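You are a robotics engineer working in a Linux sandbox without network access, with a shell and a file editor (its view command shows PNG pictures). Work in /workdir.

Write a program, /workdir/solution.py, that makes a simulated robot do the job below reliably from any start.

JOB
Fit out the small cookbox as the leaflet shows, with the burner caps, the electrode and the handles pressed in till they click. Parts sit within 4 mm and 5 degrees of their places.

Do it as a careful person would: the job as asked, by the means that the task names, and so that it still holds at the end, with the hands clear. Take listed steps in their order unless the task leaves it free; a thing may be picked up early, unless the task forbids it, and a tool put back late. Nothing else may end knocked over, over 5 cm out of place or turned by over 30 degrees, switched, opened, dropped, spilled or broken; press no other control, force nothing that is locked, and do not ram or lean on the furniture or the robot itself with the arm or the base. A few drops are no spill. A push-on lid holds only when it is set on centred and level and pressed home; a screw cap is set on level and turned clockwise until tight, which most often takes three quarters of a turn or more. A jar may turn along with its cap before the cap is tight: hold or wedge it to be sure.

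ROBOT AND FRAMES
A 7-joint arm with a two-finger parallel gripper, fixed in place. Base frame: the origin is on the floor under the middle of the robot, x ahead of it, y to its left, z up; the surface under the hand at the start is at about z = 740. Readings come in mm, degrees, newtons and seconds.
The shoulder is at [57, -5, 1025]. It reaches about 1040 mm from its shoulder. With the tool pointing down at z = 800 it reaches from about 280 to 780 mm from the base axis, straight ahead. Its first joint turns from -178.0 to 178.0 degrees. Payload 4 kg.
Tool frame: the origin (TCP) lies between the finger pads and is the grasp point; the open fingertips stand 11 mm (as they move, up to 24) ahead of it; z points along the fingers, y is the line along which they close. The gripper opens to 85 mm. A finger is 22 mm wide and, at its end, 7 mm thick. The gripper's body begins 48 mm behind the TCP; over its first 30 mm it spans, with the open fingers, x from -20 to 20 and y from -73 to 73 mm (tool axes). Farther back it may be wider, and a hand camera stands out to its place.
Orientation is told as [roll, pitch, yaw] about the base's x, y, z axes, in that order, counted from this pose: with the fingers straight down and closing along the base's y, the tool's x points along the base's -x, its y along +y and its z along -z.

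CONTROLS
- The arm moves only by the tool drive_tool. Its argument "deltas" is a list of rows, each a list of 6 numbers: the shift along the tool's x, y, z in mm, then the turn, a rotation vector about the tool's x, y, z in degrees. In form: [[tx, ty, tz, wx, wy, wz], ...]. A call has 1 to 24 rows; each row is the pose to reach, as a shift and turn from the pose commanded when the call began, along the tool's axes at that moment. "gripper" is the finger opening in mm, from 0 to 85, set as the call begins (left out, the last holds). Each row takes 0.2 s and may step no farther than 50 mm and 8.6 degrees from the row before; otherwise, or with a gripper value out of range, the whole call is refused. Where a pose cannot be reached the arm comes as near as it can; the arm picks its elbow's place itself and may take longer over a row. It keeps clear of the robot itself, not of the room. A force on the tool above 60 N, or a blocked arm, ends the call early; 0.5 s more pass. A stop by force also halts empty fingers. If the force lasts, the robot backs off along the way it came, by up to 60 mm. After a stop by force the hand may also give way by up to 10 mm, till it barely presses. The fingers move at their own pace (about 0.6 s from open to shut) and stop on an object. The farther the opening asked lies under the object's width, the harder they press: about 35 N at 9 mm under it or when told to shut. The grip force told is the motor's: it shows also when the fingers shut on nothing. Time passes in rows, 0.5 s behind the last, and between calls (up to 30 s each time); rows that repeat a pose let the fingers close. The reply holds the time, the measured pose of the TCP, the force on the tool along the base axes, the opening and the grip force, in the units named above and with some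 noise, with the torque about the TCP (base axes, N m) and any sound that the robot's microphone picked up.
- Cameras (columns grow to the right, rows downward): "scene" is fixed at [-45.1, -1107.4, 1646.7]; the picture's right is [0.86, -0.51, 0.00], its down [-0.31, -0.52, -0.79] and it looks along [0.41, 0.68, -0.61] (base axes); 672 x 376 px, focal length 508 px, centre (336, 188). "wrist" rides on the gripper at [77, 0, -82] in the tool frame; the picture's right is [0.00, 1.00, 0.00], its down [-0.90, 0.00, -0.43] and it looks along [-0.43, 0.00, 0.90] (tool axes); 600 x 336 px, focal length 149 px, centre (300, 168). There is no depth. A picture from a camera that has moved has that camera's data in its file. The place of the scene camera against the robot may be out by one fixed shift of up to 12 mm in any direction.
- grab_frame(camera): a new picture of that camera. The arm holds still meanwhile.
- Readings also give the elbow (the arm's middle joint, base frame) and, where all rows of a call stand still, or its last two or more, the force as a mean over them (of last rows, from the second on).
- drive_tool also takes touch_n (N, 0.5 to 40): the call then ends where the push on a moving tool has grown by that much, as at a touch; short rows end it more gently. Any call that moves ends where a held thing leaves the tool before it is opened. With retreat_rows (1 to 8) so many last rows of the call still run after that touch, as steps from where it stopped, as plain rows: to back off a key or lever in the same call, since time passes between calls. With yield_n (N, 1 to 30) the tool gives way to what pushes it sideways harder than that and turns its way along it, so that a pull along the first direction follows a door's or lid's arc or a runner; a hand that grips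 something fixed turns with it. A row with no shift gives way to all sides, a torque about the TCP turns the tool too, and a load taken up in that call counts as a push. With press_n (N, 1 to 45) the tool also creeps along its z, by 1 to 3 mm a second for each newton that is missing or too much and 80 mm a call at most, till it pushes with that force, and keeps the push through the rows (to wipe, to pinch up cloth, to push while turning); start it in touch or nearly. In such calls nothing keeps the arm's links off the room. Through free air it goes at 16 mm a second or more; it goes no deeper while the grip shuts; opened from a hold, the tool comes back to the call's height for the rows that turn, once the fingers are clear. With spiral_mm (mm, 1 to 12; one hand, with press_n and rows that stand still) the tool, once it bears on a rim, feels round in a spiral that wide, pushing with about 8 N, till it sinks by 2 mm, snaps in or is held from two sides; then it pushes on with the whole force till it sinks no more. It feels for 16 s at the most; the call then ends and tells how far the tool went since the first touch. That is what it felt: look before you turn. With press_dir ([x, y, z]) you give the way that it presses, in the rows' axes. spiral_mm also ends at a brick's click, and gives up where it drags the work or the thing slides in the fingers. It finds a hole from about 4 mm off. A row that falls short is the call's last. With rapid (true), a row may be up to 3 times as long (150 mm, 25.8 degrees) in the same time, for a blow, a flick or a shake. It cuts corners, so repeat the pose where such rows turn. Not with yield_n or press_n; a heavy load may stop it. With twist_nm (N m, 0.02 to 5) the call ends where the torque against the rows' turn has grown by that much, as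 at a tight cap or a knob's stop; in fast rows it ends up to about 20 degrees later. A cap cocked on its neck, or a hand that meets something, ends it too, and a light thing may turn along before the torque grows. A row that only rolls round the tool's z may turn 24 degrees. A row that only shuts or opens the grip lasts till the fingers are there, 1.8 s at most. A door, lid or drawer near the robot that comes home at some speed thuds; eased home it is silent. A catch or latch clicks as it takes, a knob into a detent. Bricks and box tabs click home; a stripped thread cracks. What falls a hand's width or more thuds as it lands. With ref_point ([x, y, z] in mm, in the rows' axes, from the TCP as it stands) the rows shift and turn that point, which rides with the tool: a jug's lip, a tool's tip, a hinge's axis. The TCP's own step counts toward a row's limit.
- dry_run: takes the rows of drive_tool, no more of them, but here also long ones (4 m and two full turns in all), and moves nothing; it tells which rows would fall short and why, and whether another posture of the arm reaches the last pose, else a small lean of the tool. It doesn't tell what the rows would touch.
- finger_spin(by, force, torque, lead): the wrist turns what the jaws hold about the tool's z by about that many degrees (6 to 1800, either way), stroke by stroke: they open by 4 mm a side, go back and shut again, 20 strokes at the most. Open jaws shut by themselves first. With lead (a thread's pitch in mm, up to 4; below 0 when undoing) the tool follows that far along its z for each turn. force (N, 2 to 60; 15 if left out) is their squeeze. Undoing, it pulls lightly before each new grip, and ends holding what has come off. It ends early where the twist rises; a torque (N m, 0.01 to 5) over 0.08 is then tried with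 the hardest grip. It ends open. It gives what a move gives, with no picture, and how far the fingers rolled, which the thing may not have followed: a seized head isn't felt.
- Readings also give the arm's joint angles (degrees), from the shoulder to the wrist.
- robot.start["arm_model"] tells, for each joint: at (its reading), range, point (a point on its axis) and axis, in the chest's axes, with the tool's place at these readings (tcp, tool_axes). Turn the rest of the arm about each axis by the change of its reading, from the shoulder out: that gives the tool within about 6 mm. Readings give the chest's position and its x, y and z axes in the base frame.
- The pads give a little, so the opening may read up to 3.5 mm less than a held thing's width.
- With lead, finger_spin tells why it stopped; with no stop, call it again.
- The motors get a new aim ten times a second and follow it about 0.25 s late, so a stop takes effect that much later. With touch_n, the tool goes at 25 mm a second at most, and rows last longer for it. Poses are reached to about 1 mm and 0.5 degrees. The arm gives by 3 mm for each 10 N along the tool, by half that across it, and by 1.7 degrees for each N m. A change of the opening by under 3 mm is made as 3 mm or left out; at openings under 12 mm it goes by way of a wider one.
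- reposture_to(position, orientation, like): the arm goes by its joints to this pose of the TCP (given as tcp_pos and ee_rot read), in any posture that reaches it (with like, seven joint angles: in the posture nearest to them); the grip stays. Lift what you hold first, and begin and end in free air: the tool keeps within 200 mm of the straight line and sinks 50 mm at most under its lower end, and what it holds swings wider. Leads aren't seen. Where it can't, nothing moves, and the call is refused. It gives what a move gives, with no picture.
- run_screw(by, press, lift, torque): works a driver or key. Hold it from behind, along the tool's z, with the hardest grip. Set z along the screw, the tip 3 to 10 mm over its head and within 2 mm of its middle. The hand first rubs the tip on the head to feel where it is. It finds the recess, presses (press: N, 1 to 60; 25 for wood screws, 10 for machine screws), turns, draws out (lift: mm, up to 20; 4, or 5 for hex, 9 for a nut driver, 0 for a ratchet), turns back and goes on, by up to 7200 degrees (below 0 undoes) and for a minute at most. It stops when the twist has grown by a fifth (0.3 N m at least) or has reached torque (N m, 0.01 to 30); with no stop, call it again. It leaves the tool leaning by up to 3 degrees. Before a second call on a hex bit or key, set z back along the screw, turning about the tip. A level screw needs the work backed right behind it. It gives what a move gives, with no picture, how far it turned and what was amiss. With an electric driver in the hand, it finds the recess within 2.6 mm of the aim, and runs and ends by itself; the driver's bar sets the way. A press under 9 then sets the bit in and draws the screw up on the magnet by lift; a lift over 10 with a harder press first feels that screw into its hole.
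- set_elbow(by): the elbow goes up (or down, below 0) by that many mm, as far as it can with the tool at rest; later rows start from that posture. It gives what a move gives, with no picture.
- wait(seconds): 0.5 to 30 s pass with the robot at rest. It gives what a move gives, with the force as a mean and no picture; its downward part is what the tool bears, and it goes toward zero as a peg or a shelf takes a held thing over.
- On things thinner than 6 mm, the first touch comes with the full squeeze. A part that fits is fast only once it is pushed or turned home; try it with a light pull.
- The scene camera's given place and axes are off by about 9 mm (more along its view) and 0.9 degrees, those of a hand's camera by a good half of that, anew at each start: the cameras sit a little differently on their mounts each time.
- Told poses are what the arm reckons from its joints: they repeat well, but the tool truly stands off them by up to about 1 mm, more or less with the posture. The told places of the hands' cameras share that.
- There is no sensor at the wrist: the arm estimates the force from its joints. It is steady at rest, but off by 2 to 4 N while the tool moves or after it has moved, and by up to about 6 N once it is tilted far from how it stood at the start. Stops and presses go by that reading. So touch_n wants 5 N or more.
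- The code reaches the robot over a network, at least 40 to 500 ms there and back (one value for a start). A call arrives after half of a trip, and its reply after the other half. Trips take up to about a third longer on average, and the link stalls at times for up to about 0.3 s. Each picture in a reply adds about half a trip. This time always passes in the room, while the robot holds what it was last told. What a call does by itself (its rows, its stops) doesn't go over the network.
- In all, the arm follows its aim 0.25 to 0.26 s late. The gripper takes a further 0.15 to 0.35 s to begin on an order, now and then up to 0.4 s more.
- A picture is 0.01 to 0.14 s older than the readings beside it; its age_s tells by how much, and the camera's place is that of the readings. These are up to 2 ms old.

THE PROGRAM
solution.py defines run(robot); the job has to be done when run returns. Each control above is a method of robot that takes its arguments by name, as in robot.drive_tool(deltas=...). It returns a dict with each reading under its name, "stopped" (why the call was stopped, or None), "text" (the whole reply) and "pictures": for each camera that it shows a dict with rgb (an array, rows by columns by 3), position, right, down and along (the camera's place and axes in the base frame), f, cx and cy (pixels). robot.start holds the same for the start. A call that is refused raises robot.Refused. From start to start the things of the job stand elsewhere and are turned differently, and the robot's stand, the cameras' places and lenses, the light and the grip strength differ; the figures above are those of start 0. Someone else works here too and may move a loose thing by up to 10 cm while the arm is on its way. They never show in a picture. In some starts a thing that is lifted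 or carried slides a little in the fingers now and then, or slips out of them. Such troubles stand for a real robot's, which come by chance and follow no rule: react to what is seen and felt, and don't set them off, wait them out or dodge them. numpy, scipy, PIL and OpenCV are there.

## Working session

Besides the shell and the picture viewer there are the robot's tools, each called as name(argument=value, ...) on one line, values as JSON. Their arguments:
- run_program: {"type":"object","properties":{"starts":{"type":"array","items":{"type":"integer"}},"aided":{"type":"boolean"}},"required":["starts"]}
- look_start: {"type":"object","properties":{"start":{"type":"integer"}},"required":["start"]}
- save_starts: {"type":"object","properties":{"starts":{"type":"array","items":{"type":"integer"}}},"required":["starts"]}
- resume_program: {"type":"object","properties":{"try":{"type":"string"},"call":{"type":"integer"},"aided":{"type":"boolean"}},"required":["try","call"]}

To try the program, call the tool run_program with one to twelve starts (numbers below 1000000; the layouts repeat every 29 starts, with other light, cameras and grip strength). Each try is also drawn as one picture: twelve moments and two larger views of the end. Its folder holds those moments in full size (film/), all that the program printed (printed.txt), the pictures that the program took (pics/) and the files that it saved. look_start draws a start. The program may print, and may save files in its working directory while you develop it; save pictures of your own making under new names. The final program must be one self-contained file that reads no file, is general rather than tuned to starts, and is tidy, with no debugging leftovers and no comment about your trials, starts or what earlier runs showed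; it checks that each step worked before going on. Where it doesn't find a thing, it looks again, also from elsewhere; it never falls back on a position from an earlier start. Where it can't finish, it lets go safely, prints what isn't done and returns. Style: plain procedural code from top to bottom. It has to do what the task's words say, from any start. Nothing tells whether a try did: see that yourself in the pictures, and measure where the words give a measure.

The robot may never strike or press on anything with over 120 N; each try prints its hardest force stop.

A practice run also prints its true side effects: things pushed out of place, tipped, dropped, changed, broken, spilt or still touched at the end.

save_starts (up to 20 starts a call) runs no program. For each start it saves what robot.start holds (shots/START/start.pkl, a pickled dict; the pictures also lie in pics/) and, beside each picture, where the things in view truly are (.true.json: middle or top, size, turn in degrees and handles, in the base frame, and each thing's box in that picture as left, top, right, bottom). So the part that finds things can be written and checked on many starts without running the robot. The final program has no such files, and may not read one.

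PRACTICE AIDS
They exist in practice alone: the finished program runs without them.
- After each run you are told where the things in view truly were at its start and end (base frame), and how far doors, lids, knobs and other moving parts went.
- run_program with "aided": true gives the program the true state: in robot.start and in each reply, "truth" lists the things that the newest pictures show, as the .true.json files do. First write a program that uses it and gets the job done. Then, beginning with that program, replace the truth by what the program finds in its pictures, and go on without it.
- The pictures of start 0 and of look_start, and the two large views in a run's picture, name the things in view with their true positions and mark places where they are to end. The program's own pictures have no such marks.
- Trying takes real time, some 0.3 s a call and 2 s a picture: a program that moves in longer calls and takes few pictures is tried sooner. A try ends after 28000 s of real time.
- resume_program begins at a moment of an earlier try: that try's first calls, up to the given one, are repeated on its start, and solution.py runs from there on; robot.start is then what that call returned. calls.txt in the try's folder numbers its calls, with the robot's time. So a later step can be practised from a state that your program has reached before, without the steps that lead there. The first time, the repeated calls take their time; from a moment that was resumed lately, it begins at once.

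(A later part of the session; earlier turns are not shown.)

```bash
cd /workdir && ls && wc -l src/*.py && cat mk.sh && cat src/a_core.py src/b_shapes.py
```

```text
base.py
be.sh
bench.py
box2.pkl
boxes.pkl
cal.pkl
collect.py
det.sh
det_a.pkl
det_b.pkl
dev.py
dim2.py
dim3.py
dim4.py
dimfit.py
ed.py
exp.py
exph.py
fitbox2.py
fitpad.py
fitparts.py
ins.py
js.py
lay.py
lg.sh
lst.py
mk.sh
mont.py
odd.py
off.py
old
pics
pl.sh
runs
shots
show.py
solution.py
src
start0
story.py
t.py
t1.py
t10.py
t11.py
t12.py
t13.py
t14.py
t2.py
t3.py
t4.py
t5.py
t6.py
t7.py
t8.py
t9.py
v
  189 src/a_core.py
  173 src/b_shapes.py
  185 src/c_vision.py
   16 src/d_find.py
  395 src/e_parts.py
  340 src/f_plan.py
  191 src/g_look.py
  279 src/h_act.py
 1768 total
cd /workdir; cat src/*.py > solution.py; [ "$1" = final ] || sed "s/@INJECT@/'$1'.split()/" dev.py >> solution.py; python -m pyflakes solution.py 2>/dev/null | head; python -c "import ast;ast.parse(open('solution.py').read())" && wc -l solution.py
"""Fits out the small cookbox: burners, caps, tube, electrode, tents, grates and handles.

Poses are 4x4 matrices in the base frame; lengths are in mm and angles in degrees.
"""
from functools import cache
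from itertools import product
from types import SimpleNamespace

import cv2
import numpy as np
from numpy.linalg import inv, norm
from scipy.ndimage import map_coordinates
from scipy.spatial import ConvexHull
from scipy.spatial.transform import Rotation

S = SimpleNamespace()                       # all that is known about the robot and the table

DOWN = np.diag([-1.0, 1.0, -1.0, 1.0])      # fingers straight down, closing along y
UPPER_ARM, FOREARM, HAND = 420.8, 314.4, 309.5
CONTRAST = np.array([[0.33, 1.5, 0], [0.34, -1.5, -1.5], [0.33, 0, 1.5]])      # rgb to light, red, blue
CELL = 2
PLAN = np.moveaxis(np.mgrid[-420:420:CELL, -680:680:CELL, :1][..., 0], 0, -1)    # map cells around the cookbox
POSE_NOISE = np.diag(np.square([0.35, 0.35, 0.35, 0.2, 0.2, 0.2]))


# ---------------------------------------------------------------- poses

def shift(x=0.0, y=0.0, z=0.0):
    pose = np.eye(4)
    pose[:3, 3] = x, y, z
    return pose


def turn(x=0.0, y=0.0, z=0.0):
    """The rotation by this rotation vector."""
    pose = np.eye(4)
    pose[:3, :3] = cv2.Rodrigues(np.radians([x, y, z], dtype=float))[0]
    return pose


def rotvec(pose):
    return Rotation.from_matrix(pose[..., :3, :3]).as_rotvec(degrees=True)


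def apply(pose, points):
    """Points carried by one pose or by a stack of poses."""
    points = np.asarray(points, float)
    place = pose[..., :3, 3] if points.ndim == 1 else pose[..., None, :3, 3]
    return points @ np.swapaxes(pose[..., :3, :3], -1, -2) + place


def nudged(pose, step):
    """The pose shifted by step[:3] and turned in place by step[3:], in the outer axes."""
    result = turn(*step[3:]) @ pose
    result[:3, 3] = pose[:3, 3] + step[:3]
    return result


def between(start, end):
    """The step that nudges one pose into the other."""
    return np.r_[end[:3, 3] - start[:3, 3], rotvec(end @ inv(start))]


def around(pose, axes=np.eye(4), **ranges):
    """A stack of poses near this one: x, y, z shift along the axes, roll, pitch, yaw turn about them.

    Each range is (extent either way, step).
    """
    values = [np.arange(-extent, extent + step / 2, step)
              for extent, step in (ranges.get(name, (0, 1)) for name in ("x", "y", "z", "roll", "pitch", "yaw"))]
    shifts, turns = (np.array(list(product(*three))) @ axes[:3, :3].T for three in (values[:3], values[3:]))
    poses = np.repeat([turn(*angles) @ pose for angles in turns], len(shifts), axis=0)
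    poses[:, :3, 3] = pose[:3, 3] + np.tile(shifts, (len(turns), 1))
    return poses


def wrapped(angle):
    return (angle + 180) % 360 - 180


def unit(vectors):
    return vectors / np.maximum(norm(vectors, axis=-1, keepdims=True), 1e-9)


def lean_and_yaw(pose):
    """Splits a rotation into a yaw followed by a lean about a level axis."""
    axis = np.cross([0, 0, 1], pose[:3, 2])
    lean = unit(axis) * np.degrees(np.arctan2(norm(axis), pose[2, 2]))
    level = turn(*-lean) @ pose
    return lean, np.degrees(np.arctan2(level[1, 0], level[0, 0]))


# ---------------------------------------------------------------- the arm

def bearing(points):
    """Direction and level distance from the shoulder."""
    d = np.asarray(points)[..., :2] - S.shoulder[:2]
    return np.degrees(np.arctan2(d[..., 1], d[..., 0])), norm(d, axis=-1)


def arm_cost(poses):
    """How awkward tool poses are with the elbow up; infinite where they are out of reach."""
    along = poses[:, :3, 2]
    wrist = poses[:, :3, 3] - HAND * along - S.shoulder
    span = norm(wrist, axis=1)
    fold = (span ** 2 + FOREARM ** 2 - UPPER_ARM ** 2) / (2 * span * FOREARM)
    slope = np.arcsin(wrist[:, 2] / span) - np.arccos(np.clip(fold, -1, 1))
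    outward = unit(wrist * [1, 1, 0])
    forearm = outward * np.cos(slope)[:, None] + np.outer(np.sin(slope), [0, 0, 1])
    bend = np.degrees(np.arccos(np.clip((forearm * along).sum(1), -1, 1)))
    side = np.cross([0, 0, 1], outward)
    hinge = np.cross(forearm, along)
    crook = (hinge * side).sum(1)
    hinge = hinge + 0.5 * side
    roll = np.degrees(np.arctan2((hinge * poses[:, :3, 0]).sum(1), -(hinge * poses[:, :3, 1]).sum(1)))
    cost = (roll / 160) ** 2 + np.maximum(abs(roll) - 150, 0) / 4
    cost += np.maximum(span - 705, 0) / 10 + np.maximum(275 - span, 0) / 12 + 6 * np.maximum(0.35 - crook, 0)
    return np.where((span > 251) & (span < 727) & (bend < 113) & (crook > 0.1), cost, np.inf)


def read(reply, aim=None):
    """Takes in a reply and updates the estimate of the pose that the arm is commanded to."""
    S.reply = reply
    S.tool = shift(*reply["tcp_pos"])
    S.tool[:3, :3] = Rotation.from_euler("xyz", reply["ee_rot"], degrees=True).as_matrix()
    S.tool = S.tool @ DOWN
    S.gap = reply["finger_gap"]
    S.heard += " ".join(line for line in reply["text"].splitlines() if line.startswith("heard"))
    miss = np.zeros(6) if aim is None else between(aim, S.tool)
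    if aim is None or reply["stopped"] or norm(miss[:3]) > 6 or norm(miss[3:]) > 3:
        S.aim, S.doubt = S.tool, POSE_NOISE
        return False
    lever = np.eye(6)
    lever[:3, 3:] = np.radians(np.cross(np.eye(3), aim[:3, 3] - S.aim[:3, 3]).T)
    doubt = lever @ S.doubt @ lever.T + 0.01 * POSE_NOISE
    gain = doubt @ inv(doubt + POSE_NOISE * (1 + (norm(reply["ft_force"]) / 6) ** 4))
    S.aim, S.doubt = nudged(aim, gain @ miss), doubt - gain @ doubt
    return True


def rows_for(poses):
    steps = [inv(S.aim) @ pose for pose in poses]
    return [np.r_[step[:3, 3], rotvec(step)].tolist() for step in steps]


def drive(poses, **options):
    """Runs through the poses, one per row unless they lie too far apart. True if the arm got to the last of them."""
    poses = [pose for start, end in zip([S.aim, *poses], poses) for pose in line(start, end)]
    for first in range(0, len(poses), 24):
        part = poses[first:first + 24]
        if not read(S.robot.drive_tool(deltas=rows_for(part), **options), part[-1]):
            return False
    return True


def line(start, end, step=40.0):
    change = between(start, end)
    count = int(max(norm(change[:3]) / step, norm(change[3:]) / 7)) + 1
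    return [nudged(start, change * (k + 1) / count) for k in range(count)]


def move(goal, step=40.0, **options):
    return drive(line(S.aim, goal, step), **options)


def set_gap(gap):
    drive([S.aim] * 2, gripper=float(np.clip(gap, 0, 85)))


def swing(start, goal):
    """Poses from start to goal that turn the hand the way round that its last joint allows."""
    (lean0, yaw0), (lean1, yaw1) = lean_and_yaw(start @ DOWN), lean_and_yaw(goal @ DOWN)
    middle0, middle1 = (bearing(apply(pose, [0, 0, -HAND]))[0] - 180 for pose in (start, goal))
    roll = S.reply["joint angles"][6]
    yaw0 = middle0 + roll + wrapped(yaw0 - middle0 - roll)
    yaw1 = middle1 + wrapped(yaw1 - middle1)
    way = goal[:3, 3] - start[:3, 3]
    count = int(max(norm(way) / 38, np.hypot(yaw1 - yaw0, norm(lean1 - lean0)) / 6.8)) + 1
    nearest = min(260, bearing(start[:3, 3])[1], bearing(goal[:3, 3])[1])
    poses = []
    for part in np.arange(1, count + 1) / count:
        place = start[:3, 3] + part * way
        out = place[:2] - S.shoulder[:2]
        place[:2] += unit(out) * max(0, nearest - norm(out))
        lean, yaw = lean0 + part * (lean1 - lean0), yaw0 + part * (yaw1 - yaw0)
        poses.append(shift(*place) @ turn(*lean) @ turn(z=yaw) @ DOWN)
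    return poses


# ---------------------------------------------------------------- shapes, as unions of convex solids

def block(x0, x1, y0, y1, z0, z1):
    return np.array(list(product((x0, x1), (y0, y1), (z0, z1))), float)


def ring(x, y, radius, z, sides=20):
    angles = np.arange(sides) * 2 * np.pi / sides
    return np.c_[x + radius * np.cos(angles), y + radius * np.sin(angles), np.full(sides, z)]


def oblong(x0, x1, y0, y1, z):
    return np.array([[x0, y0, z], [x1, y0, z], [x1, y1, z], [x0, y1, z]], float)


def post(x, y, radius, z0, z1):
    return np.r_[ring(x, y, radius, z0), ring(x, y, radius, z1)]


def rod(y, z, radius, x0, x1):
    return post(y, z, radius, x0, x1)[:, [2, 0, 1]]


def rounded(corners, radius):
    ball = np.concatenate([ring(0, 0, np.cos(a), np.sin(a), 12) for a in np.radians(range(-90, 91, 30))])
    core = corners - radius * np.sign(corners - corners.mean(0))
    return np.unique((core[:, None] + radius * ball).reshape(-1, 3).round(6), axis=0)


def make_shape(solids, marks=(), spacing=2.5):
    """Face planes, edge samples and skin samples of solids; marks are outlines on upward faces."""
    planes, edges, skin = [], [], []
    for corners in solids:
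        hull = ConvexHull(corners)
        normals = hull.equations[:, :3]
        planes.append(np.unique(hull.equations.round(5), axis=0))
        for i, triangle in enumerate(corners[hull.simplices]):
            n = int(np.ptp(triangle, axis=0).max() / spacing) + 1
            a, b = np.triu_indices(n + 1)
            skin.append(np.c_[a, b - a, n - b] @ triangle / n)
            edges += [(*np.delete(triangle, k, 0), normals[i], normals[j])
                      for k, j in enumerate(hull.neighbors[i]) if j > i and normals[i] @ normals[j] < 0.9999]
    for mark in marks:
        edges += [(a, b, (0, 0, 1), (0, 0, 0.5)) for a, b in zip(mark, np.roll(mark, 1, 0))]
    samples = []
    for a, b, left, right in edges:
        n = max(1, int(norm(b - a) / spacing))
        samples += [(a + (b - a) * (k + 0.5) / n, (b - a) / n, left, right) for k in range(n)]
    points, along, left, right = np.array(samples).swapaxes(0, 1)
    corners = np.concatenate(solids)
    skin = np.concatenate([corners, points, *skin])
    skin = skin[np.unique((skin / spacing / 1.5).round(), axis=0, return_index=True)[1]]
    return SimpleNamespace(solids=solids, planes=planes, corners=corners, skin=skin, points=points, along=along,
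                           left=left, right=right, sharp=(left * right).sum(1) < 0.8,
                           radius=norm(corners, axis=1).max())


def box_shape():
    """The cookbox: origin on the table under its middle, x to its back, y to its left."""
    solids = [block(-108.7, 108.7, -139.7, 139.7, 12.2, 14.6), post(-42.1, 0, 9.7, 14, 26.2)]
    marks = [ring(-42.1, 0, 3.8, 26.2)]
    for s in (1, -1):
        solids += [block(s * 104.3, s * 108.7, -139.7, 139.7, 12.2, 90.2),      # walls
                   block(-108.7, 108.7, s * 135.3, s * 139.7, 12.2, 90.2),
                   rod(s * 106.5, 90.2, 2.05, -139.7, 139.7)[:, [1, 0, 2]],      # rim
                   rod(s * 137.4, 90.2, 2.05, -108.7, 108.7),
                   block(-36, 36, s * 139.7, s * 166.1, 67.8, 77.4),            # handle bracket
                   block(s * 87.7, s * 104.3, -135.3, 135.3, 48.5, 53),       # tent ledge
                   block(-104.3, 104.3, s * 128.2, s * 135.3, 75.6, 81),      # grate ledges
                   block(s * 99.7, s * 104.3, -135.3, 135.3, 75.6, 81),
                   block(57.3, 80.2, s * 60.5, s * 83.7, 14, 35.1),             # post and peg
                   post(68.5, s * 72, 2.2, 35, 48.5),
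                   block(-75.9, -68.3, s * 59, s * 85, 14, 25.2),               # beds of cradle and fork
                   block(12.5, 27.3, s * 33.2, s * 38.8, 14, 29.7)]
        marks.append(oblong(-25.2, 25.2, s * 152, s * 158.4, 77.4))
        for t in (1, -1):
            solids += [block(-75.9, -68.3, s * 72 + t * 13.1, s * 72 + t * 17.7, 14, 41.6),
                       block(19.9 + t * 7.4, 19.9 + t * 11.7, s * 33.2, s * 38.8, 14, 39)]
            solids += [block(s * 89.4, s * 104.3, t * y - 1.5, t * y + 1.5, 52, 60.7) for y in (25.2, 46.8, 97.3)]
    return make_shape(solids, marks, 4)


@cache
def hand_shape(gap):
    """The gripper with its linkage, camera and wrist, in the tool frame."""
    half, tip = gap / 2, fingertip(gap)
    crank = np.arcsin(37 / 57.5) - np.arcsin((half - 5.7) / 57.5)
    inner, outer = (half + 7.5, tip - 44.5), (half + 25.5, tip - 51)
    knuckle = (30.6 + 31.5 * np.cos(crank) + 3.8 * np.sin(crank), -83.5 + 31.5 * np.sin(crank) - 3.8 * np.cos(crank))
    links = (([inner, (half + 6, tip - 22)], 5.5, 8), ([inner, outer], 5.5, 13.5),
             ([inner, (13.2, -77.5)], 6, 19.5), ([outer, knuckle, (30.6, -83.5)], 6.5, 13.5))
    finger = [block(-11, 11, half, half + 7.5, tip - 38, tip)]
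    finger += [np.concatenate([rod(y, z, radius, -width, width) for y, z in joints]) for joints, radius, width in links]
    body = [np.r_[oblong(-22, 22, -14, 14, -56), post(0, 0, 39, -66, -150)],
            post(0, 0, 48, -150, -350), block(40, 98, -22, 22, -73, -135)]
    return make_shape(finger + [solid * [1, -1, 1] for solid in finger] + body, spacing=4)


def pads_shape(gap):
    """The finger pads as the camera sees them, with their rounded tips and the brackets behind them."""
    half, tip = gap / 2, fingertip(gap)
    ends = [post(x, tip - 4.5, 4.5, half, half + 6.5)[:, [0, 2, 1]] for x in (-6.5, 6.5)]
    finger = [np.concatenate([*ends, oblong(-11, 11, half, half + 6.5, tip - 37)]),
              np.r_[oblong(-8, 8, half + 6, half + 8, tip - 11), block(-8, 8, half + 6, half + 12.5, tip - 19, tip - 44)]]
    return make_shape(finger + [solid * [1, -1, 1] for solid in finger], spacing=1.5)


def fingertip(gap):
    """How far the fingertips stand ahead of the TCP."""
    return np.sqrt(57.5 ** 2 - (gap / 2 - 5.7) ** 2) - 33


def crossing(planes, origins, ways):
    """Where lines enter and leave a convex solid; they miss it where entry lies beyond exit."""
    rate = ways @ planes[:, :3].T
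    at = -(origins @ planes[:, :3].T + planes[:, 3] + 0.05) / np.where(abs(rate) < 1e-9, 1e-9, rate)
    return np.where(rate < -1e-9, at, -1e9).max(-1), np.where(rate < -1e-9, 1e9, at).min(-1)


SHAPES = {
    "box": box_shape(),
    "burner": make_shape(
        [np.r_[rod(0, 0, 11.4, -81, -57), rod(0, 0, 9, -83, -52.2)], np.r_[rod(0, 0, 8.3, -52.5, 46), rod(0, 0, 3.7, 56, 56)],
         block(52, 82.2, -11, 11, -1, 1.8)], [ring(70.8, 0, 3.5, 1.8)]),
    "cap": make_shape([np.r_[post(0, 0, 7.75, -8.6, 7.5), ring(0, 0, 6.9, 9)]]),
    "tube": make_shape([block(-58, 58, -5.6, 5.6, -6.7, 6.8)]),
    "electrode": make_shape(
        [np.r_[post(0, 0, 6.9, -10.5, 9.6), ring(0, 0, 5.1, 12.9)], post(0, 0, 3.6, -19.7, -10), post(0, 0, 1, 12, 20)]),
    "tent": make_shape(
        [np.array([(x, s * y, z) for x in (-96.8, 96.8) for y, z in ((0, 12.3), (0, 10.5), (21.8, -2.8), (21.8, -4.6))])
         for s in (1, -1)] + [block(-96.8, 96.8, s * 20.3, s * 21.8, -12.1, -2.8) for s in (1, -1)]),
    "grate": make_shape(
        [block(s * 97.7, s * 102.2, -66.3, 66.3, -4.6, 4.1) for s in (1, -1)]
        + [block(-97.7, 97.7, y - 2.3, y + 2.3, -4.6, 4.1) for y in 25.6 * np.arange(-2.5, 3)], spacing=4),
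    "handle": make_shape([rounded(block(-44.7, 44.7, -9.8, 9.8, -5.6, 16.6), 4.8), block(-25, 25, -1.6, 1.6, -16.7, -5)]),
    "handle rack": make_shape(
        [block(-158, 158, -22.3, 22.3, 0, 17.2)], [oblong(x - 26, x + 26, -2.9, 2.9, 17.2) for x in (-81.7, 77.5)], 4),
    "burner rack": make_shape(
        [block(-63, 63, -45.5, 45.5, 0, 4.2)] + [block(x - 5, x + 5, -45.5, 45.5, 4, 10) for x in (-47, 37)]
        + [block(x - 5, x + 5, *y, 4, 20.5) for x in (-47, 37) for y in ((-45.5, -36.5), (-17.3, 17.3), (36.5, 45.5))]),
}


SHELL = make_shape([block(-110, 110, -141, 141, 5, 92), block(-36, 36, -167, 167, 67, 78)], spacing=50)
ON_SIDE = shift(z=10) @ turn(x=90)

# For each kind: how many there are, their colour and the height at which it shows best, how far off
# their height may be, the fit that is beyond doubt, and the ways in which they come to rest.
KINDS = {kind: SimpleNamespace(count=count, colour=colour, height=height, rise=rise, sure=sure, rests=rests)
         for kind, count, colour, height, rise, sure, rests in (
    ("grate", 2, "black", 6, 0.02, 0.36, [shift(z=5)]),
    ("tent", 3, "glossy", 6, 0.02, 0.44, [shift(z=12.4), shift(z=10) @ turn(x=145), shift(z=10) @ turn(x=-145)]),
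    ("burner", 2, "steel", 15, 4.5, 0.33, [shift(z=10.5) @ turn(z=yaw) @ turn(y=0.8) for yaw in (0, 180)]),
    ("handle", 2, "black", 15, 4.5, 0.48, [shift(z=17), ON_SIDE, turn(z=180) @ ON_SIDE, shift(z=17) @ turn(x=180)]),
    ("handle rack", 1, "wood", 15, 0.02, 0.3, [turn(z=yaw) for yaw in (0, 180)]),
    ("burner rack", 1, "wood", 6, 0.02, 0.27, [turn(z=yaw) for yaw in range(0, 360, 90)]),
    ("tube", 1, "copper", 6, 4.5, 0.35, [shift(z=7)]),
    ("cap", 2, "brass", 6, 4.5, 0.35,
     [shift(z=8.75)] + [shift(z=-2) @ turn(z=yaw) @ ON_SIDE for yaw in range(0, 180, 45)]),
    ("electrode", 1, "white", 30, 4.5, 0.28,
     [shift(z=20)] + [shift(z=-3) @ turn(z=yaw) @ ON_SIDE for yaw in range(0, 360, 45)]))}

# The steps of the leaflet: each kind's places in the cookbox, and the turn after which a part is the same again.
LEAFLET = {"burner": ([shift(-2.2, y, 37.8) for y in (72, -72)], 360),
           "cap": ([shift(68.5, y, 48) for y in (72, -72)], 30),
           "tube": ([shift(19.9, 0, 37.8) @ turn(z=90)], 180),
           "electrode": ([shift(-42.1, 0, 37)], 30),
           "tent": ([shift(0, y, 66) for y in (0, 72, -72)], 180),
           "grate": ([shift(0, y, 86.9) for y in (67.5, -67.5)], 180),
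           "handle": ([shift(0, y, 83) for y in (155.2, -155.2)], 180)}
CLICKING = {"cap": 3, "electrode": 3, "handle": 4}      # parts that click, and how far over their seats the press begins
```

```bash
cd /workdir && cat src/f_plan.py
```

```text
# ---------------------------------------------------------------- keeping clear

MARGINS = np.float32([0, 1, 2, 4, 6, 10, 16, 25])


def map_heights(*left_out):
    """Maps how high things stand on the table, by the mm, once for each margin around them."""
    heights = np.float32(np.where(S.tall > 0, S.tall, -99)).repeat(CELL, 0).repeat(CELL, 1)
    for thing in [S.box, *without(S.things, left_out)]:
        pose = shift(*-PLAN[0, 0]) @ inv(S.frame) @ thing.pose
        for solid, planes in zip(thing.shape.solids, thing.shape.planes):
            corners = np.clip(apply(pose, solid)[:, :2], 0, np.subtract(heights.shape, 2)).astype(int)
            (x0, y0), (x1, y1) = corners.min(0), corners.max(0) + 2
            cells = np.moveaxis(np.mgrid[x0:x1, y0:y1, :1][..., 0], 0, -1)
            enter, leave = crossing(planes, apply(inv(pose), cells), pose[2, :3])
            heights[x0:x1, y0:y1] = np.maximum(heights[x0:x1, y0:y1], np.where(enter < leave, leave, -99))
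    layers = [heights]
    for step in np.diff(MARGINS):
        layers.append(cv2.dilate(layers[-1], disc(int(step))))
    S.heights = np.reshape(layers, (len(layers), -1))


def clearance(poses, points, bonus=0):
    """The room that is left around some points, at each pose; bonus adds to their room over the table."""
    x, y, z = np.moveaxis(apply(shift(*-PLAN[0, 0]) @ inv(S.frame) @ np.asarray(poses), points), -1, 0)
    rows, columns = np.multiply(PLAN.shape[:2], CELL)
    cells = np.clip(x + 0.5, 0, rows - 1).astype(int) * columns + np.clip(y + 0.5, 0, columns - 1).astype(int)
    room = np.where(z < 0.3, -1, np.minimum(z + bonus, MARGINS[-1]))
    near = z < S.heights[-1, cells] + MARGINS[-1]
    room[near] = np.minimum(room[near], np.minimum(z[near] - S.heights[:, cells[near]], MARGINS[:, None]).max(0))
    return room.min(-1)


def inland(pose, points):
    """How far inside the table's edge these points all lie."""
    return sample(S.inland, on_plan(pose, points)).min()


def moving_skin(gap):
    """Points on the hand and on what it holds, in the tool frame."""
    skin = hand_shape(round(gap)).skin
    return np.r_[skin, apply(S.in_hand, S.held.shape.skin)] if S.held else skin


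def within_reach(pose):
    """The pose moved level, toward the shoulder or away from it, as far as the arm's length demands."""
    wrist = apply(pose, [0, 0, -HAND]) - S.shoulder
    limits = np.sqrt(np.maximum(np.square([256, 723]) - wrist[2] ** 2, 0))
    return shift(*unit(wrist[:2]) * np.clip(norm(wrist[:2]), *limits) - wrist[:2]) @ pose


def route(start, goal, skin):
    """The lowest way up, across and down to a goal that keeps clear of everything, or None."""
    least = min(4, *clearance([start, goal], skin)) - 0.1
    for height in np.arange(min(start[2, 3], goal[2, 3]), S.frame[2, 3] + 400, 15):
        up, over = (shift(z=max(0, height - pose[2, 3])) @ pose for pose in (start, goal))
        rise, cross, sink = ([within_reach(pose) for pose in poses]
                             for poses in (line(start, up, 25), [up, *swing(up, over)], line(over, goal, 25)))
        if (clearance(cross[len(cross) // 2], skin) >= 16 and clearance(cross, skin).min() >= 16
                and clearance(rise + sink, skin).min() >= least):
            poses = [start, *rise, *cross, *sink, goal]
            return [pose for last, pose in zip(poses, poses[1:]) if abs(pose - last).max() > 1e-3]
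    return None


def untangle():
    """Brings the arm back to its usual posture, high over the table."""
    angle = bearing(S.tool[:3, 3])[0]
    high = shift(*S.shoulder) @ turn(z=angle) @ shift(440) @ turn(z=180) @ DOWN
    move(within_reach(shift(z=high[2, 3] - S.aim[2, 3]) @ S.aim))
    try:
        read(S.robot.reposture_to(position=high[:3, 3].tolist(), orientation=[0, 0, float(wrapped(angle + 180))],
                                  like=[float(angle), 20, 0, 88, 0, 72, 0]))
    except S.robot.Refused:
        print("The arm could not go back to its usual posture.")


def travel(goal, gap=None):
    """Goes to a pose in free air, setting the fingers on the way. True if it got there with all that it held."""
    fingers = {} if gap is None else {"gripper": float(gap)}
    for attempt in range(3):
        joints = np.array(S.reply["joint angles"])
        if joints[[1, 5]].min() < -10 or (attempt == 2 and abs(joints).max() > 172):
            untangle()
        poses = route(S.aim, goal, moving_skin(S.gap) if gap is None else np.r_[moving_skin(S.gap), moving_skin(gap)])
        if poses is None or dropped():
            return False
        if drive(poses or [goal], **fingers):
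            return not dropped()
    return False


def dropped():
    return S.held is not None and S.gap < max(S.held_gap - 4, S.held_gap / 3)


def way_out(tool, skin, slant=True):
    """Poses that lead up from a tight spot into free air; with slant, they begin along the finger pads."""
    closing = tool[:3, 1]
    first = unit([0, 0, 1] - closing * closing[2]) if slant else np.array([0, 0, 1])
    poses = [shift(*first * rise) @ tool for rise in (0, 1.5, 3, 5, 7, 10, 14, 18)]
    while len(poses) < 45 and clearance(poses[-1], skin) < 7:
        poses.append(shift(z=5) @ poses[-1])
    return poses


# ---------------------------------------------------------------- choosing grips and moves

# Ways to take hold of a part: the frame in which the fingers come down and close along y, the width
# there, how deep they go, the places along x, the steepest pitch, and a handicap.
HOLDS = {
    "burner": [(shift(-10) @ turn(x=roll), 17.5, depth, (-30, -15, 0, 15, 35), 45, handicap)
               for roll in range(0, 360, 10) for depth, handicap in ((7.5, 0), (4, 2))],
    "cap": [(turn(z=yaw) @ turn(y=tip) @ shift(x), 16, 5.5, (0,), 58, abs(x) / 2)
            for yaw in range(0, 180, 15) for tip in (0, 180) for x in (-5, 0, 5)]
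    + [(turn(z=yaw) @ turn(x=90) @ turn(z=across), width, 5, (0,), 20, 0)
       for yaw in range(0, 360, 15) for across, width in ((0, 17.5), (90, 16))],
    "tube": [(turn(x=90 * k), 12 + 2 * (k % 2), 5 - k % 2, range(-48, 49, 16), 58, 0) for k in range(4)]
    + [(turn(x=90 * k) @ shift(z=3) @ turn(x=roll), 13 + 2 * (k % 2), 8 - abs(roll) / 4.5 - k % 2, (-32, 0, 32), 32, abs(roll) / 7)
       for k in range(4) for roll in (10, -10, 20, -20)],
    "electrode": [(turn(z=yaw) @ shift(x), 14, 6.5, (0,), 58, abs(x) / 2) for yaw in range(0, 180, 15) for x in (-6, 0, 6)]
    + [(turn(z=yaw) @ turn(y=90), 14, 4.5, (-6, 0, 8), 20, 0) for yaw in range(0, 360, 15)],
    "tent": [(shift(), 44, 11.6, range(-60, 61, 15), 20, 0), (shift(), 44, 11.6, (-15, 0, 15), 45, 3),
             (turn(x=180), 44, 2, range(-45, 46, 15), 20, 0)]
    + [(shift(0, s * 19.1, -4.5) @ turn(x=-s * 148), 6.4, 11, (-20, 0, 20), 45, 1) for s in (1, -1)],
    "grate": [(shift(y=y), 30.6, 3.7, range(-30, 31, 15), 10, abs(y) / 15) for y in (-25.6, 0, 25.6)],
    "handle": [(shift(), 20, -6.7, range(-30, 31, 15), 58, 0), (shift(), 20, -9.5, (0,), 0, 5),
               (turn(x=180), 20, 12, range(-30, 31, 15), 58, 0)]
    + [(shift(z=12) @ turn(x=roll), 20 + abs(roll) / 8, 5.3, range(-30, 31, 15), 32, abs(roll) / 6) for roll in (10, -10, 20, -20)]
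    + [(turn(x=roll), 34, depth, range(-20, 21, 10), 58, 8 - depth) for roll in (90, -90) for depth in (8, 4.5)]
    + [(shift(z=5.5) @ turn(x=roll), 22.5, 7, (-38, 38), 0, 2) for roll in (90, -90)]}

# The same for sliding a part over the table: by a bar of a grate, else with the fingertips pressed on it.
SLIDES = {
    "tube": [(turn(z=90), 40, -7, (-8, 0, 8), 20, 0)],
    "tent": [(shift(x, s * 13, 8.8) @ turn(x=s * lean) @ shift(y=s * 6.5) @ turn(z=90), 60, 4.5, (0,), 0, (lean + abs(x)) / 18)
             for s in (1, -1) for x in (-15, 0, 15) for lean in (0, 12, 24, 36)]
    + [(shift(), 0, -12.3, range(-80, 81, 20), 45, 3)],
    "grate": [(shift(y=y) @ turn(x=roll), 5, 3 - abs(roll) / 5, range(-80, 81, 20), 32, (roll / 10) ** 2)
              for y in 25.6 * np.arange(-2.5, 3) for roll in (-16, -8, 0, 8, 16)],
    "handle": [(shift(z=5.5) @ turn(x=roll) @ turn(z=90), 40, -10, (-8, 0, 8), 20, 0) for roll in (90, -90)]}

# How else a part may be put down to be taken anew, besides the way in which it belongs.
PERCHES = {
    "burner": [shift(z=13) @ turn(x=roll) for roll in (0, 20, -20)] + [shift(z=82.5) @ turn(y=-90)],
    "cap": [shift(z=-2) @ ON_SIDE @ turn(z=spin) for spin in range(0, 360, 90)],
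    "tube": [shift(z=58.5) @ turn(y=pitch) for pitch in (90, -90)],
    "tent": [shift(z=97) @ turn(y=pitch) for pitch in (90, -90)],
    "handle": [shift(z=45) @ turn(y=pitch) for pitch in (90, -90)]}


@cache
def grips(kind, sliding=False):
    """All grips on a kind of part: the tool's pose in the part's frame, the width and a cost."""
    rows = []
    for frame, width, depth, places, steepest, handicap in (SLIDES if sliding else HOLDS)[kind]:
        for x, flip, pitch in product(places, (0, 180), (0, 10, -10, 20, -20, 32, -32, 45, -45, 58, -58)):
            if abs(pitch) <= steepest:
                corner = 11 * abs(np.sin(np.radians(pitch))) + 4.5 * np.cos(np.radians(pitch))
                tool = frame @ shift(x, 0, corner - depth) @ turn(z=flip) @ turn(y=pitch) @ DOWN
                rows.append((tool @ shift(z=4.5 - fingertip(width)), width,
                             handicap + (x / (60 if sliding else 30)) ** 2 + abs(pitch) / 18))
    return SimpleNamespace(**dict(zip(("tools", "widths", "costs"), map(np.array, zip(*rows)))))


@cache
def closing_skin(width, play):
    """Points on the hand when it is open by some play a side, and on its fingertips once they have closed."""
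    closed = hand_shape(width).skin
    return np.r_[hand_shape(width + 2 * play).skin, closed[closed[:, 2] > 0]]


def opening(tool, width, plays=(6, 3)):
    """How cramped the open hand is at a pose, as a cost, and the opening that suits it."""
    best = np.inf, width + 2 * plays[-1]
    for play in plays:
        skin = closing_skin(round(width), play)
        room = clearance(tool, skin, np.maximum(skin[:, 2] + 15, 0))
        if room >= 1:
            best = min(best, (5 / room - 5 / MARGINS[-1] + (plays[0] - play) / 4, width + 2 * play))
        if room > 6:
            break
    return best


def hand_costs(tools, widths, costs, best_only=False, plays=(6, 3)):
    """Adds to each cost what it takes to have the hand at that pose; best_only skips those that can't win."""
    lean = np.degrees(np.arccos(np.clip(-tools[:, 2, 2], -1, 1)))
    costs = np.where(lean < 62, costs + arm_cost(tools) + (lean / 40) ** 2, np.inf)
    totals = np.full(len(costs), np.inf)
    for k in np.argsort(costs):
        if costs[k] >= (totals.min() if best_only else np.inf):
            break
        totals[k] = costs[k] + opening(tools[k], widths[k], plays)[0]
    return totals


def takes(part):
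    """What each grip on a part costs, and the tool's pose for it."""
    table = grips(part.kind)
    tools = part.pose @ table.tools
    return hand_costs(tools, table.widths, table.costs + misgivings(tools)), tools


def misgivings(tools):
    """An extra cost for tool poses like those that have gone wrong."""
    return sum(3 * np.exp(-norm((tools - failed) / [0.4, 0.4, 0.4, 25], axis=(1, 2)) ** 2) for failed in S.failed)


def open_seats(kind):
    taken = [thing.seat[:3, 3] for thing in seated() if thing.kind == kind]
    return [seat for seat in LEAFLET[kind][0] if all(norm(seat[:3, 3] - place) > 10 for place in taken)]


def seatings(kind):
    """What it costs to put a part in an open seat with each grip, and the part's pose there."""
    table, short = grips(kind), shift(z=4 if kind == "handle" else 0)
    usable = -table.tools[:, 2, 2] > (0.9 if kind in ("cap", "electrode") else 0.6)
    usable &= (abs(table.tools[:, 2, 1]) < 0.1) | (kind not in ("tube", "handle"))      # these roll in a slanting grip
    poses = np.array([S.box.pose @ seat @ turn(z=yaw) for seat in open_seats(kind) for yaw in range(0, 360, LEAFLET[kind][1])])
    costs = np.array([hand_costs(short @ tools, table.widths, np.where(usable, misgivings(tools), np.inf))
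                      for tools in poses[:, None] @ table.tools])
    return costs.min(0) - min(costs.min(), 99), poses[costs.argmin(0)]


def free_spots(part, avoid=None):
    """Roomy spots on the table within easy reach, the best first."""
    free = S.top & (S.heights[1].reshape(len(PLAN) * CELL, -1)[::CELL, ::CELL] < 0)
    places = apply(S.frame, PLAN)
    if avoid:
        free &= norm(places - avoid.pose[:3, 3], axis=2) > avoid.shape.radius + 70
    room = np.minimum(CELL * cv2.distanceTransform(free, cv2.DIST_L2, 5), part.shape.radius + 50)
    value = room - (bearing(places)[1] - 480) ** 2 / 1200 - norm(places - part.pose[:3, 3], axis=2) / 25
    spots = []
    for _ in range(8):
        place = places[np.unravel_index(np.where(room > 15, value, -np.inf).argmax(), value.shape)]
        value[norm(places - place, axis=2) < 60] = -np.inf
        spots.append(place)
    return spots


def resting_poses(part, spot, rests):
    """The poses in which a part fits on the table at a spot, with a cost for each."""
    for rest, yaw in product(rests, range(0, 360, 30)):
        pose = shift(*spot) @ turn(z=yaw + lean_and_yaw(S.frame)[1]) @ rest
        room = clearance(shift(z=2) @ pose, part.shape.skin, 25)
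        if room >= 6 and inland(pose, part.shape.corners) > 25:
            yield pose, 10 / room + (rest is not rests[0])


def make_plan(cost, part, grip, tool, goal, purpose):
    """A move: with the tool at that pose, take the part by this grip to the goal, to seat, lay or slide it."""
    table = grips(part.kind, purpose == "slide")
    return SimpleNamespace(cost=cost, part=part, grip=table.tools[grip], width=table.widths[grip], tool=tool, goal=goal,
                           purpose=purpose)


def cost_from(kind, pose, seat_costs):
    """What it costs to take a part from some pose to its seat."""
    return hand_costs(pose @ grips(kind).tools, grips(kind).widths, grips(kind).costs + seat_costs, True).min()


def plans_to_lay(part, seat_costs, avoid=None):
    """Moves that put a part down so that it can go to its seat next, or else comes nearer to upright."""
    table, (costs, tools), plans = grips(part.kind), takes(part), []
    upright, *others = KINDS[part.kind].rests
    rests = [upright, *PERCHES.get(part.kind, ()), *sorted(others, key=lambda rest: rest[2, :3] @ part.pose[2, :3])[-1:]]
    for rank, spot in enumerate(free_spots(part, avoid) if costs.min() < np.inf else ()):
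        for pose, cost in resting_poses(part, spot, rests):
            totals = hand_costs(shift(z=1) @ pose @ table.tools, table.widths, costs + cost + rank / 4, True)
            if totals.min() < np.inf:
                onward = 0 if avoid else cost_from(part.kind, pose, seat_costs)
                if pose[2, 2] > part.pose[2, 2] - 0.1:
                    onward = min(onward, 60 - 20 * pose[2, 2] + 20 * abs(pose[2, 1]))
                plans.append(make_plan(totals.min() + onward + 2, part, totals.argmin(), tools[totals.argmin()], pose, "lay"))
        if rank > 0 and any(plan.cost < 25 for plan in plans):
            break
    return plans


def plans_to_slide(part, seat_costs):
    """Moves that slide a part over the table to where it can be taken."""
    if part.kind not in SLIDES or in_box(part.pose):
        return []
    table, plays, plans = grips(part.kind, True), (4,) if part.kind == "grate" else (0,), []
    tools = part.pose @ table.tools
    costs = hand_costs(tools, table.widths, table.costs + misgivings(tools), plays=plays)
    if cost_from(part.kind, part.pose, 0) > 6:
        seat_costs = np.minimum(seat_costs, 12)
    for angle in range(0, 360, 18):
        way, room = (S.frame @ turn(z=angle))[:3, 0], clearance(shift(z=2) @ part.pose, part.shape.skin, 25)
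        (along, across, _), (x, y, _) = way @ part.pose[:3, :3], apply(table.tools, [0, 0, 20]).T
        firm = np.where(table.widths > 0, y * across < -9, x * along > 0.7 * abs(x))      # push on a slope, pull by the ridge
        pushes = np.where(firm | (part.kind != "tent"), costs, np.inf)
        for length in (7, 14, 22, 32, 45, 60, 80, 100, 120, 140, 160, 180) if pushes.min() < np.inf else ():
            goal, least = shift(*way * length) @ part.pose, min(room, 4)
            room = clearance(shift(z=2) @ goal, part.shape.skin, 25)
            if room < least - 2 * (room > 1) or inland(goal, [0, 0, 0]) < min(inland(part.pose, [0, 0, 0]) - 0.5, 25):
                break
            onward = cost_from(part.kind, goal, seat_costs)
            totals = hand_costs(goal @ table.tools, table.widths, pushes + 2 * onward, True, plays)
            cost = totals.min() / 2 + 4 + length / 100 + 4 / max(room, 1)
            plans.append(make_plan(cost, part, totals.argmin(), tools[totals.argmin()], goal, "slide"))
    return plans


def loose(kind=None):
    return [thing for thing in S.things if thing.seat is None and thing.kind in ([kind] if kind else LEAFLET)]


def seated():
    return [thing for thing in S.things if thing.seat is not None]


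def next_move(kind):
    """The best move toward seating one more part of a kind, or None. What lies loose in the cookbox goes first."""
    plans = [SimpleNamespace(cost=np.inf)]
    parts = [part for part in loose(kind) if in_box(part.pose)] or loose(kind)
    if not parts:
        return None
    map_heights(*parts)
    seat_costs, seats = seatings(kind)
    for part in parts:
        map_heights(part)
        costs, tools = takes(part)
        grip = (costs + seat_costs).argmin()
        plans.append(make_plan(costs[grip] + seat_costs[grip], part, grip, tools[grip], seats[grip], "seat"))
    for part in parts:
        if min(plan.cost for plan in plans) > 7:
            map_heights(part)
            plans += plans_to_lay(part, seat_costs) + plans_to_slide(part, seat_costs)
    for part in parts:
        for other in without(loose(), [part]):
            if min(plan.cost for plan in plans) == np.inf and apart(part, other) < 40:
                map_heights(other)
                plans += plans_to_lay(other, None, part)
    best = min(plans, key=lambda plan: plan.cost)
    return best if best.cost < np.inf else None
```

```bash
cd /workdir && cat src/h_act.py
```

```text
# ---------------------------------------------------------------- handling parts

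def home_in(goal):
    """Corrects the small error that a move leaves."""
    for _ in range(3):
        move(goal)
        miss = between(goal, S.aim)
        if norm(miss[:3]) < 0.35 and norm(miss[3:]) < 0.2:
            break


def feel(poses, beyond=0):
    """Runs gently through the poses, and on down by some mm, till the hand touches something. True if it did."""
    goal = poses[-1]
    poses = poses + (line(goal, shift(z=-beyond) @ goal, 1.5) if beyond else [])
    if drive(poses, touch_n=6) or dropped():
        return False
    if S.tool[2, 3] - goal[2, 3] < 3:
        return True
    return not drive([pose for pose in poses if pose[2, 3] < S.tool[2, 3]], touch_n=7)


def let_go(width):
    """Opens the fingers, notes where the part was left, and draws the hand up into free air."""
    part, S.held = S.held, None
    gap = opening(S.tool, width)[1]
    set_gap(gap)
    part.pose = S.tool @ S.in_hand
    S.things.append(part)
    map_heights()
    poses = way_out(S.aim, moving_skin(gap))
    drive(poses[3::4] + poses[-1:])


def reach_for(plan, plays):
    """Brings the open hand over a part and checks that it still lies there. Gives the way down, or None."""
    part = plan.part
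    map_heights(part)
    gap = opening(plan.tool, plan.width, plays)[1]
    map_heights()
    poses = way_out(plan.tool, moving_skin(gap))[::-1]
    if not travel(within_reach(poses[0]), gap):
        return None
    home_in(within_reach(poses[0]))
    seen, others = make_thing(part.kind, part.pose), neighbours(part)
    views = [photo()]
    seen.score = fit(seen, views, (0.6, 0.6, 0.01, 0.01, 0.01, 0.6), (2, 1.5), others) / KINDS[part.kind].sure
    if seen.score < 0.3 * min(part.score, 1.2) and view_worth(part, views[0]) > 0.2:
        return None
    return [shift(*seen.pose[:3, 3] - part.pose[:3, 3]) @ pose for pose in poses]


def pick(plan):
    """Takes a part up as planned. True if it is in the hand."""
    poses = reach_for(plan, (6, 3))
    if poses is None:
        return False
    gap, goal = S.gap, poses[-1]
    if feel(poses):
        move(shift(z=1.5) @ S.aim)
    short = S.tool[2, 3] - goal[2, 3]
    if short < 4:
        set_gap(max(0, plan.width - 14))
        if abs(S.gap - plan.width) < 3.5:
            S.held, S.held_gap, S.in_hand = plan.part, S.gap, shift(*-short * goal[2, :3] * [1, 0, 1]) @ inv(plan.grip)
            S.things = without(S.things, [plan.part])
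            look_in_hand(False)
            map_heights()
            drive([within_reach(shift(z=rise) @ S.aim) for rise in (3, 10, 22)])
            return not dropped()
        set_gap(gap)
    drive([pose for pose in poses[::-1] if pose[2, 3] > S.tool[2, 3]][::2])
    return False


def slide(plan):
    """Slides a part over the table as planned."""
    poses = reach_for(plan, (4,) if plan.part.kind == "grate" else (0,))
    if poses is None:
        return False
    gap, goal = S.gap, poses[-1]
    touched = feel(poses, 0 if plan.part.kind == "grate" else 8)
    arrived = abs(S.tool[2, 3] - goal[2, 3]) < 6
    if arrived:
        if touched:
            move(shift(z=-1) @ S.aim)
        if plan.part.kind == "grate":
            set_gap(0)
        arrived = move(shift(*plan.goal[:3, 3] - plan.part.pose[:3, 3]) @ S.aim, 5, touch_n=18)
        plan.part.pose = shift(*S.tool[:2, 3] - goal[:2, 3]) @ plan.part.pose
        set_gap(gap)
    map_heights()
    drive([within_reach(pose) for pose in way_out(S.aim, moving_skin(gap))[3::2]])
    return arrived


def look_in_hand(carried=True):
    """Measures how the part sits in the fingers, where it may have slid or swung if carried. Gives the picture."""
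    views, part = [photo()], S.held
    part.pose = S.tool @ S.in_hand
    moved, axes = make_thing(part.kind, part.pose), turn(*-lean_and_yaw(S.tool @ DOWN)[0]) @ S.tool
    spread = (0.4, 0.1, 1.5, 0.1, 1, 0.1) if carried else (1, 0.1, 0.3, 0.1, 0.4, 0.1)
    part.score = fit(part, views, spread, axes=axes)
    if carried:
        scan(moved, views, around(moved.pose, axes, z=(10, 1), pitch=(18, 1.5)))
        moved.score = fit(moved, views, (1, 0.1, 1.5, 0.1, 2, 0.1), axes=axes)
        if moved.score > 1.15 * part.score:
            part.pose, part.score = moved.pose, moved.score
    S.in_hand = inv(S.tool) @ part.pose
    return views


def carry(goal):
    """Carries the held part to just over a goal, and gives the tool's way down to it, or None."""
    poses = way_out(goal @ inv(S.in_hand), moving_skin(S.gap), slant=False)[::-1]
    if not travel(within_reach(poses[0])):
        return None
    home_in(within_reach(poses[0]))
    return poses


def lay(plan):
    """Puts the held part down on the table."""
    poses = carry(plan.goal)
    if poses:
        look_in_hand()
        poses = carry(plan.goal)
    if poses:
        feel(poses, 5)
        let_go(plan.width)
    return bool(poses)


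def press(**options):
    """Presses straight down. True if something clicked."""
    drive([S.aim] * 10, press_n=30, press_dir=(-S.aim[2, :3]).tolist(), **options)
    S.aim, S.doubt = S.tool, 9 * POSE_NOISE
    move(shift(z=0.28 * max(S.reply["ft_force"][2], 0)) @ S.aim)
    S.aim, S.doubt = S.tool, 4 * POSE_NOISE
    return "snap" in S.heard


def press_handle(part):
    """Presses a handle home with the shut fingers. True if it clicked."""
    tools = np.array([part.pose @ shift(z=17) @ turn(z=yaw) @ turn(y=pitch) @ DOWN @ shift(z=-fingertip(0))
                      for yaw, pitch in product(range(0, 360, 90), (0, 10, -10))])
    tool = tools[(arm_cost(tools) + 60 * (1 + tools[:, 2, 2])).argmin()]
    if not travel(shift(z=14) @ tool, 0):
        return False
    feel(line(S.aim, tool, 2.5), 6)
    clicked = press()
    move(shift(z=25) @ S.aim)
    return clicked


def seat(plan):
    """Puts the held part in its seat, trying a little to each side where it meets an edge. True if it sits there."""
    part, place, offset = plan.part, inv(S.box.pose) @ plan.goal, (0, 0)
    for attempt, guess in enumerate([(0, 0), (-1.3, 0), (1.3, 0), (0, 1.3), (0, -1.3)]):
        if not carry(S.box.pose @ place) or not check_box(look_in_hand()):
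            return False
        tipped = (inv(S.box.pose) @ part.pose)[0, 2] * part.shape.radius     # a long part tips away from the edge that it met
        offset = (offset[0] + 2 * np.sign(tipped), 0) if attempt and abs(tipped) > 3 else guess
        goal = S.box.pose @ shift(*offset, CLICKING.get(part.kind, 0)) @ place
        poses = carry(goal)
        if poses is None:
            return False
        S.heard = ""
        feel(poses, 0 if part.kind == "handle" else 5)
        if dropped():
            return False
        high = (S.tool @ S.in_hand)[2, 3] - goal[2, 3]
        done = high < (3 if attempt < 2 else 4.4)
        if part.kind in ("cap", "electrode"):
            done = press() if done else attempt > 0 and high < 12 and (press(spiral_mm=3) or press())
        if done:
            let_go(plan.width)
            return confirm(part, place)
        move(shift(z=15) @ S.aim, 8)
    return False


def confirm(part, place):
    """Makes sure of a part that was left in a seat, by its click or else by pictures. True if it sits there."""
    if part.kind in ("cap", "electrode") or (part.kind == "handle" and (press_handle(part) or press_handle(part))):
        part.seat, part.pose, part.score = place, S.box.pose @ place, 1
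    views = look_into_box()
    if part.seat is None:
        S.things = without(S.things, [part])
        seen = [refit(make_thing(part.kind, S.box.pose @ place), views, 1, 1), polished(part.kind, part.pose, views)]
        seen = seen[int(realign(seen[1], views, 3).score > 1.12 * seen[0].score)]
        part.pose, part.score = seen.pose, seen.score
        note_if_seated(part)
        S.things.append(part)
    if part.seat is not None:
        S.box_views = views
    elif part.score < 1:
        S.things = without(S.things, [part])
        search(part.kind, part.pose[:3, 3])
    return part.seat is not None


def put_aside():
    """Lays down what the hand holds, as it is held, on a free spot of the table."""
    part = S.held
    part.pose = S.tool @ S.in_hand
    map_heights()
    level = turn(*rotvec(part.pose))
    rest = shift(z=-apply(level, part.shape.corners)[:, 2].min()) @ level
    for spot in free_spots(part):
        poses = np.array([pose for pose, _ in resting_poses(part, spot, [rest])]).reshape(-1, 4, 4)
        costs = hand_costs(shift(z=4) @ poses @ inv(S.in_hand), [S.held_gap] * len(poses), 0, True)
        if dropped() or (np.isfinite(costs).any() and lay(SimpleNamespace(goal=poses[costs.argmin()], width=S.held_gap))):
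            return
    feel(line(S.aim, shift(z=S.frame[2, 3] - S.aim[2, 3]) @ S.aim, 4))
    let_go(S.held_gap)


def carry_out(plan):
    """Makes a move, and ends with an empty hand. A part that slips out on the way is looked for at once."""
    S.failed.append(plan.tool)
    if plan.purpose == "slide":
        slide(plan)
    elif pick(plan) and not (seat if plan.purpose == "seat" else lay)(plan) and S.held and not dropped():
        S.failed.append(plan.goal @ plan.grip)
        put_aside()
        if not S.held:
            look_into_box()
    if S.held:
        place = (S.tool @ S.in_hand)[:3, 3]
        let_go(S.held_gap)
        S.things, S.mistaken = without(S.things, [plan.part]), []
        search(plan.part.kind, place)


def fit_all(kind):
    """Seats all parts of a kind, looking at each closely before every move. True if that worked."""
    checked, searches = [], 0
    for _ in range(24 + 6 * KINDS[kind].count):
        plan = next_move(kind)
        if plan is None:
            searches += 1
            checked = [thing for part in loose(kind) for thing in inspect(part)]
            if not loose(kind) and open_seats(kind):
                search(kind, S.box.pose[:3, 3])
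        elif without([plan.part], checked):
            checked += inspect(plan.part)
        else:
            checked = []
            carry_out(plan)
        if not open_seats(kind) or searches > 5:
            break
    return not open_seats(kind)


def run(robot):
    S.robot, S.heard, S.held, S.random = robot, "", None, np.random.default_rng(0)
    S.shoulder = np.array([60, 0, 1025.0])
    read(robot.start)
    S.camera, S.mount = inv(S.tool) @ make_view(robot.start["pictures"]["wrist"]).told, np.eye(4)
    S.frame, S.tall = shift(480, 0, 740), np.zeros(PLAN.shape[:2])
    S.things, S.failed, S.mistaken = [], [], []
    views = find_box(0) or find_box(1) or find_box(2)
    if not views:
        print("Nothing is done: the cookbox was not found.")
        return
    S.frame = S.box.pose
    S.box_views = look_into_box()
    views += survey()
    S.blank = views[-1]
    map_table(views)
    update_things(views)
    for kind in LEAFLET:
        if not fit_all(kind):
            break
    map_heights()
    travel(viewpoint(apply(S.frame, [-120, 0, 0]), 340), 40)
    left = [f"{len(open_seats(kind))} x {kind}" for kind in LEAFLET if open_seats(kind)]
    print("Not fitted: " + ", ".join(left) if left else "The cookbox is fitted out.")
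```

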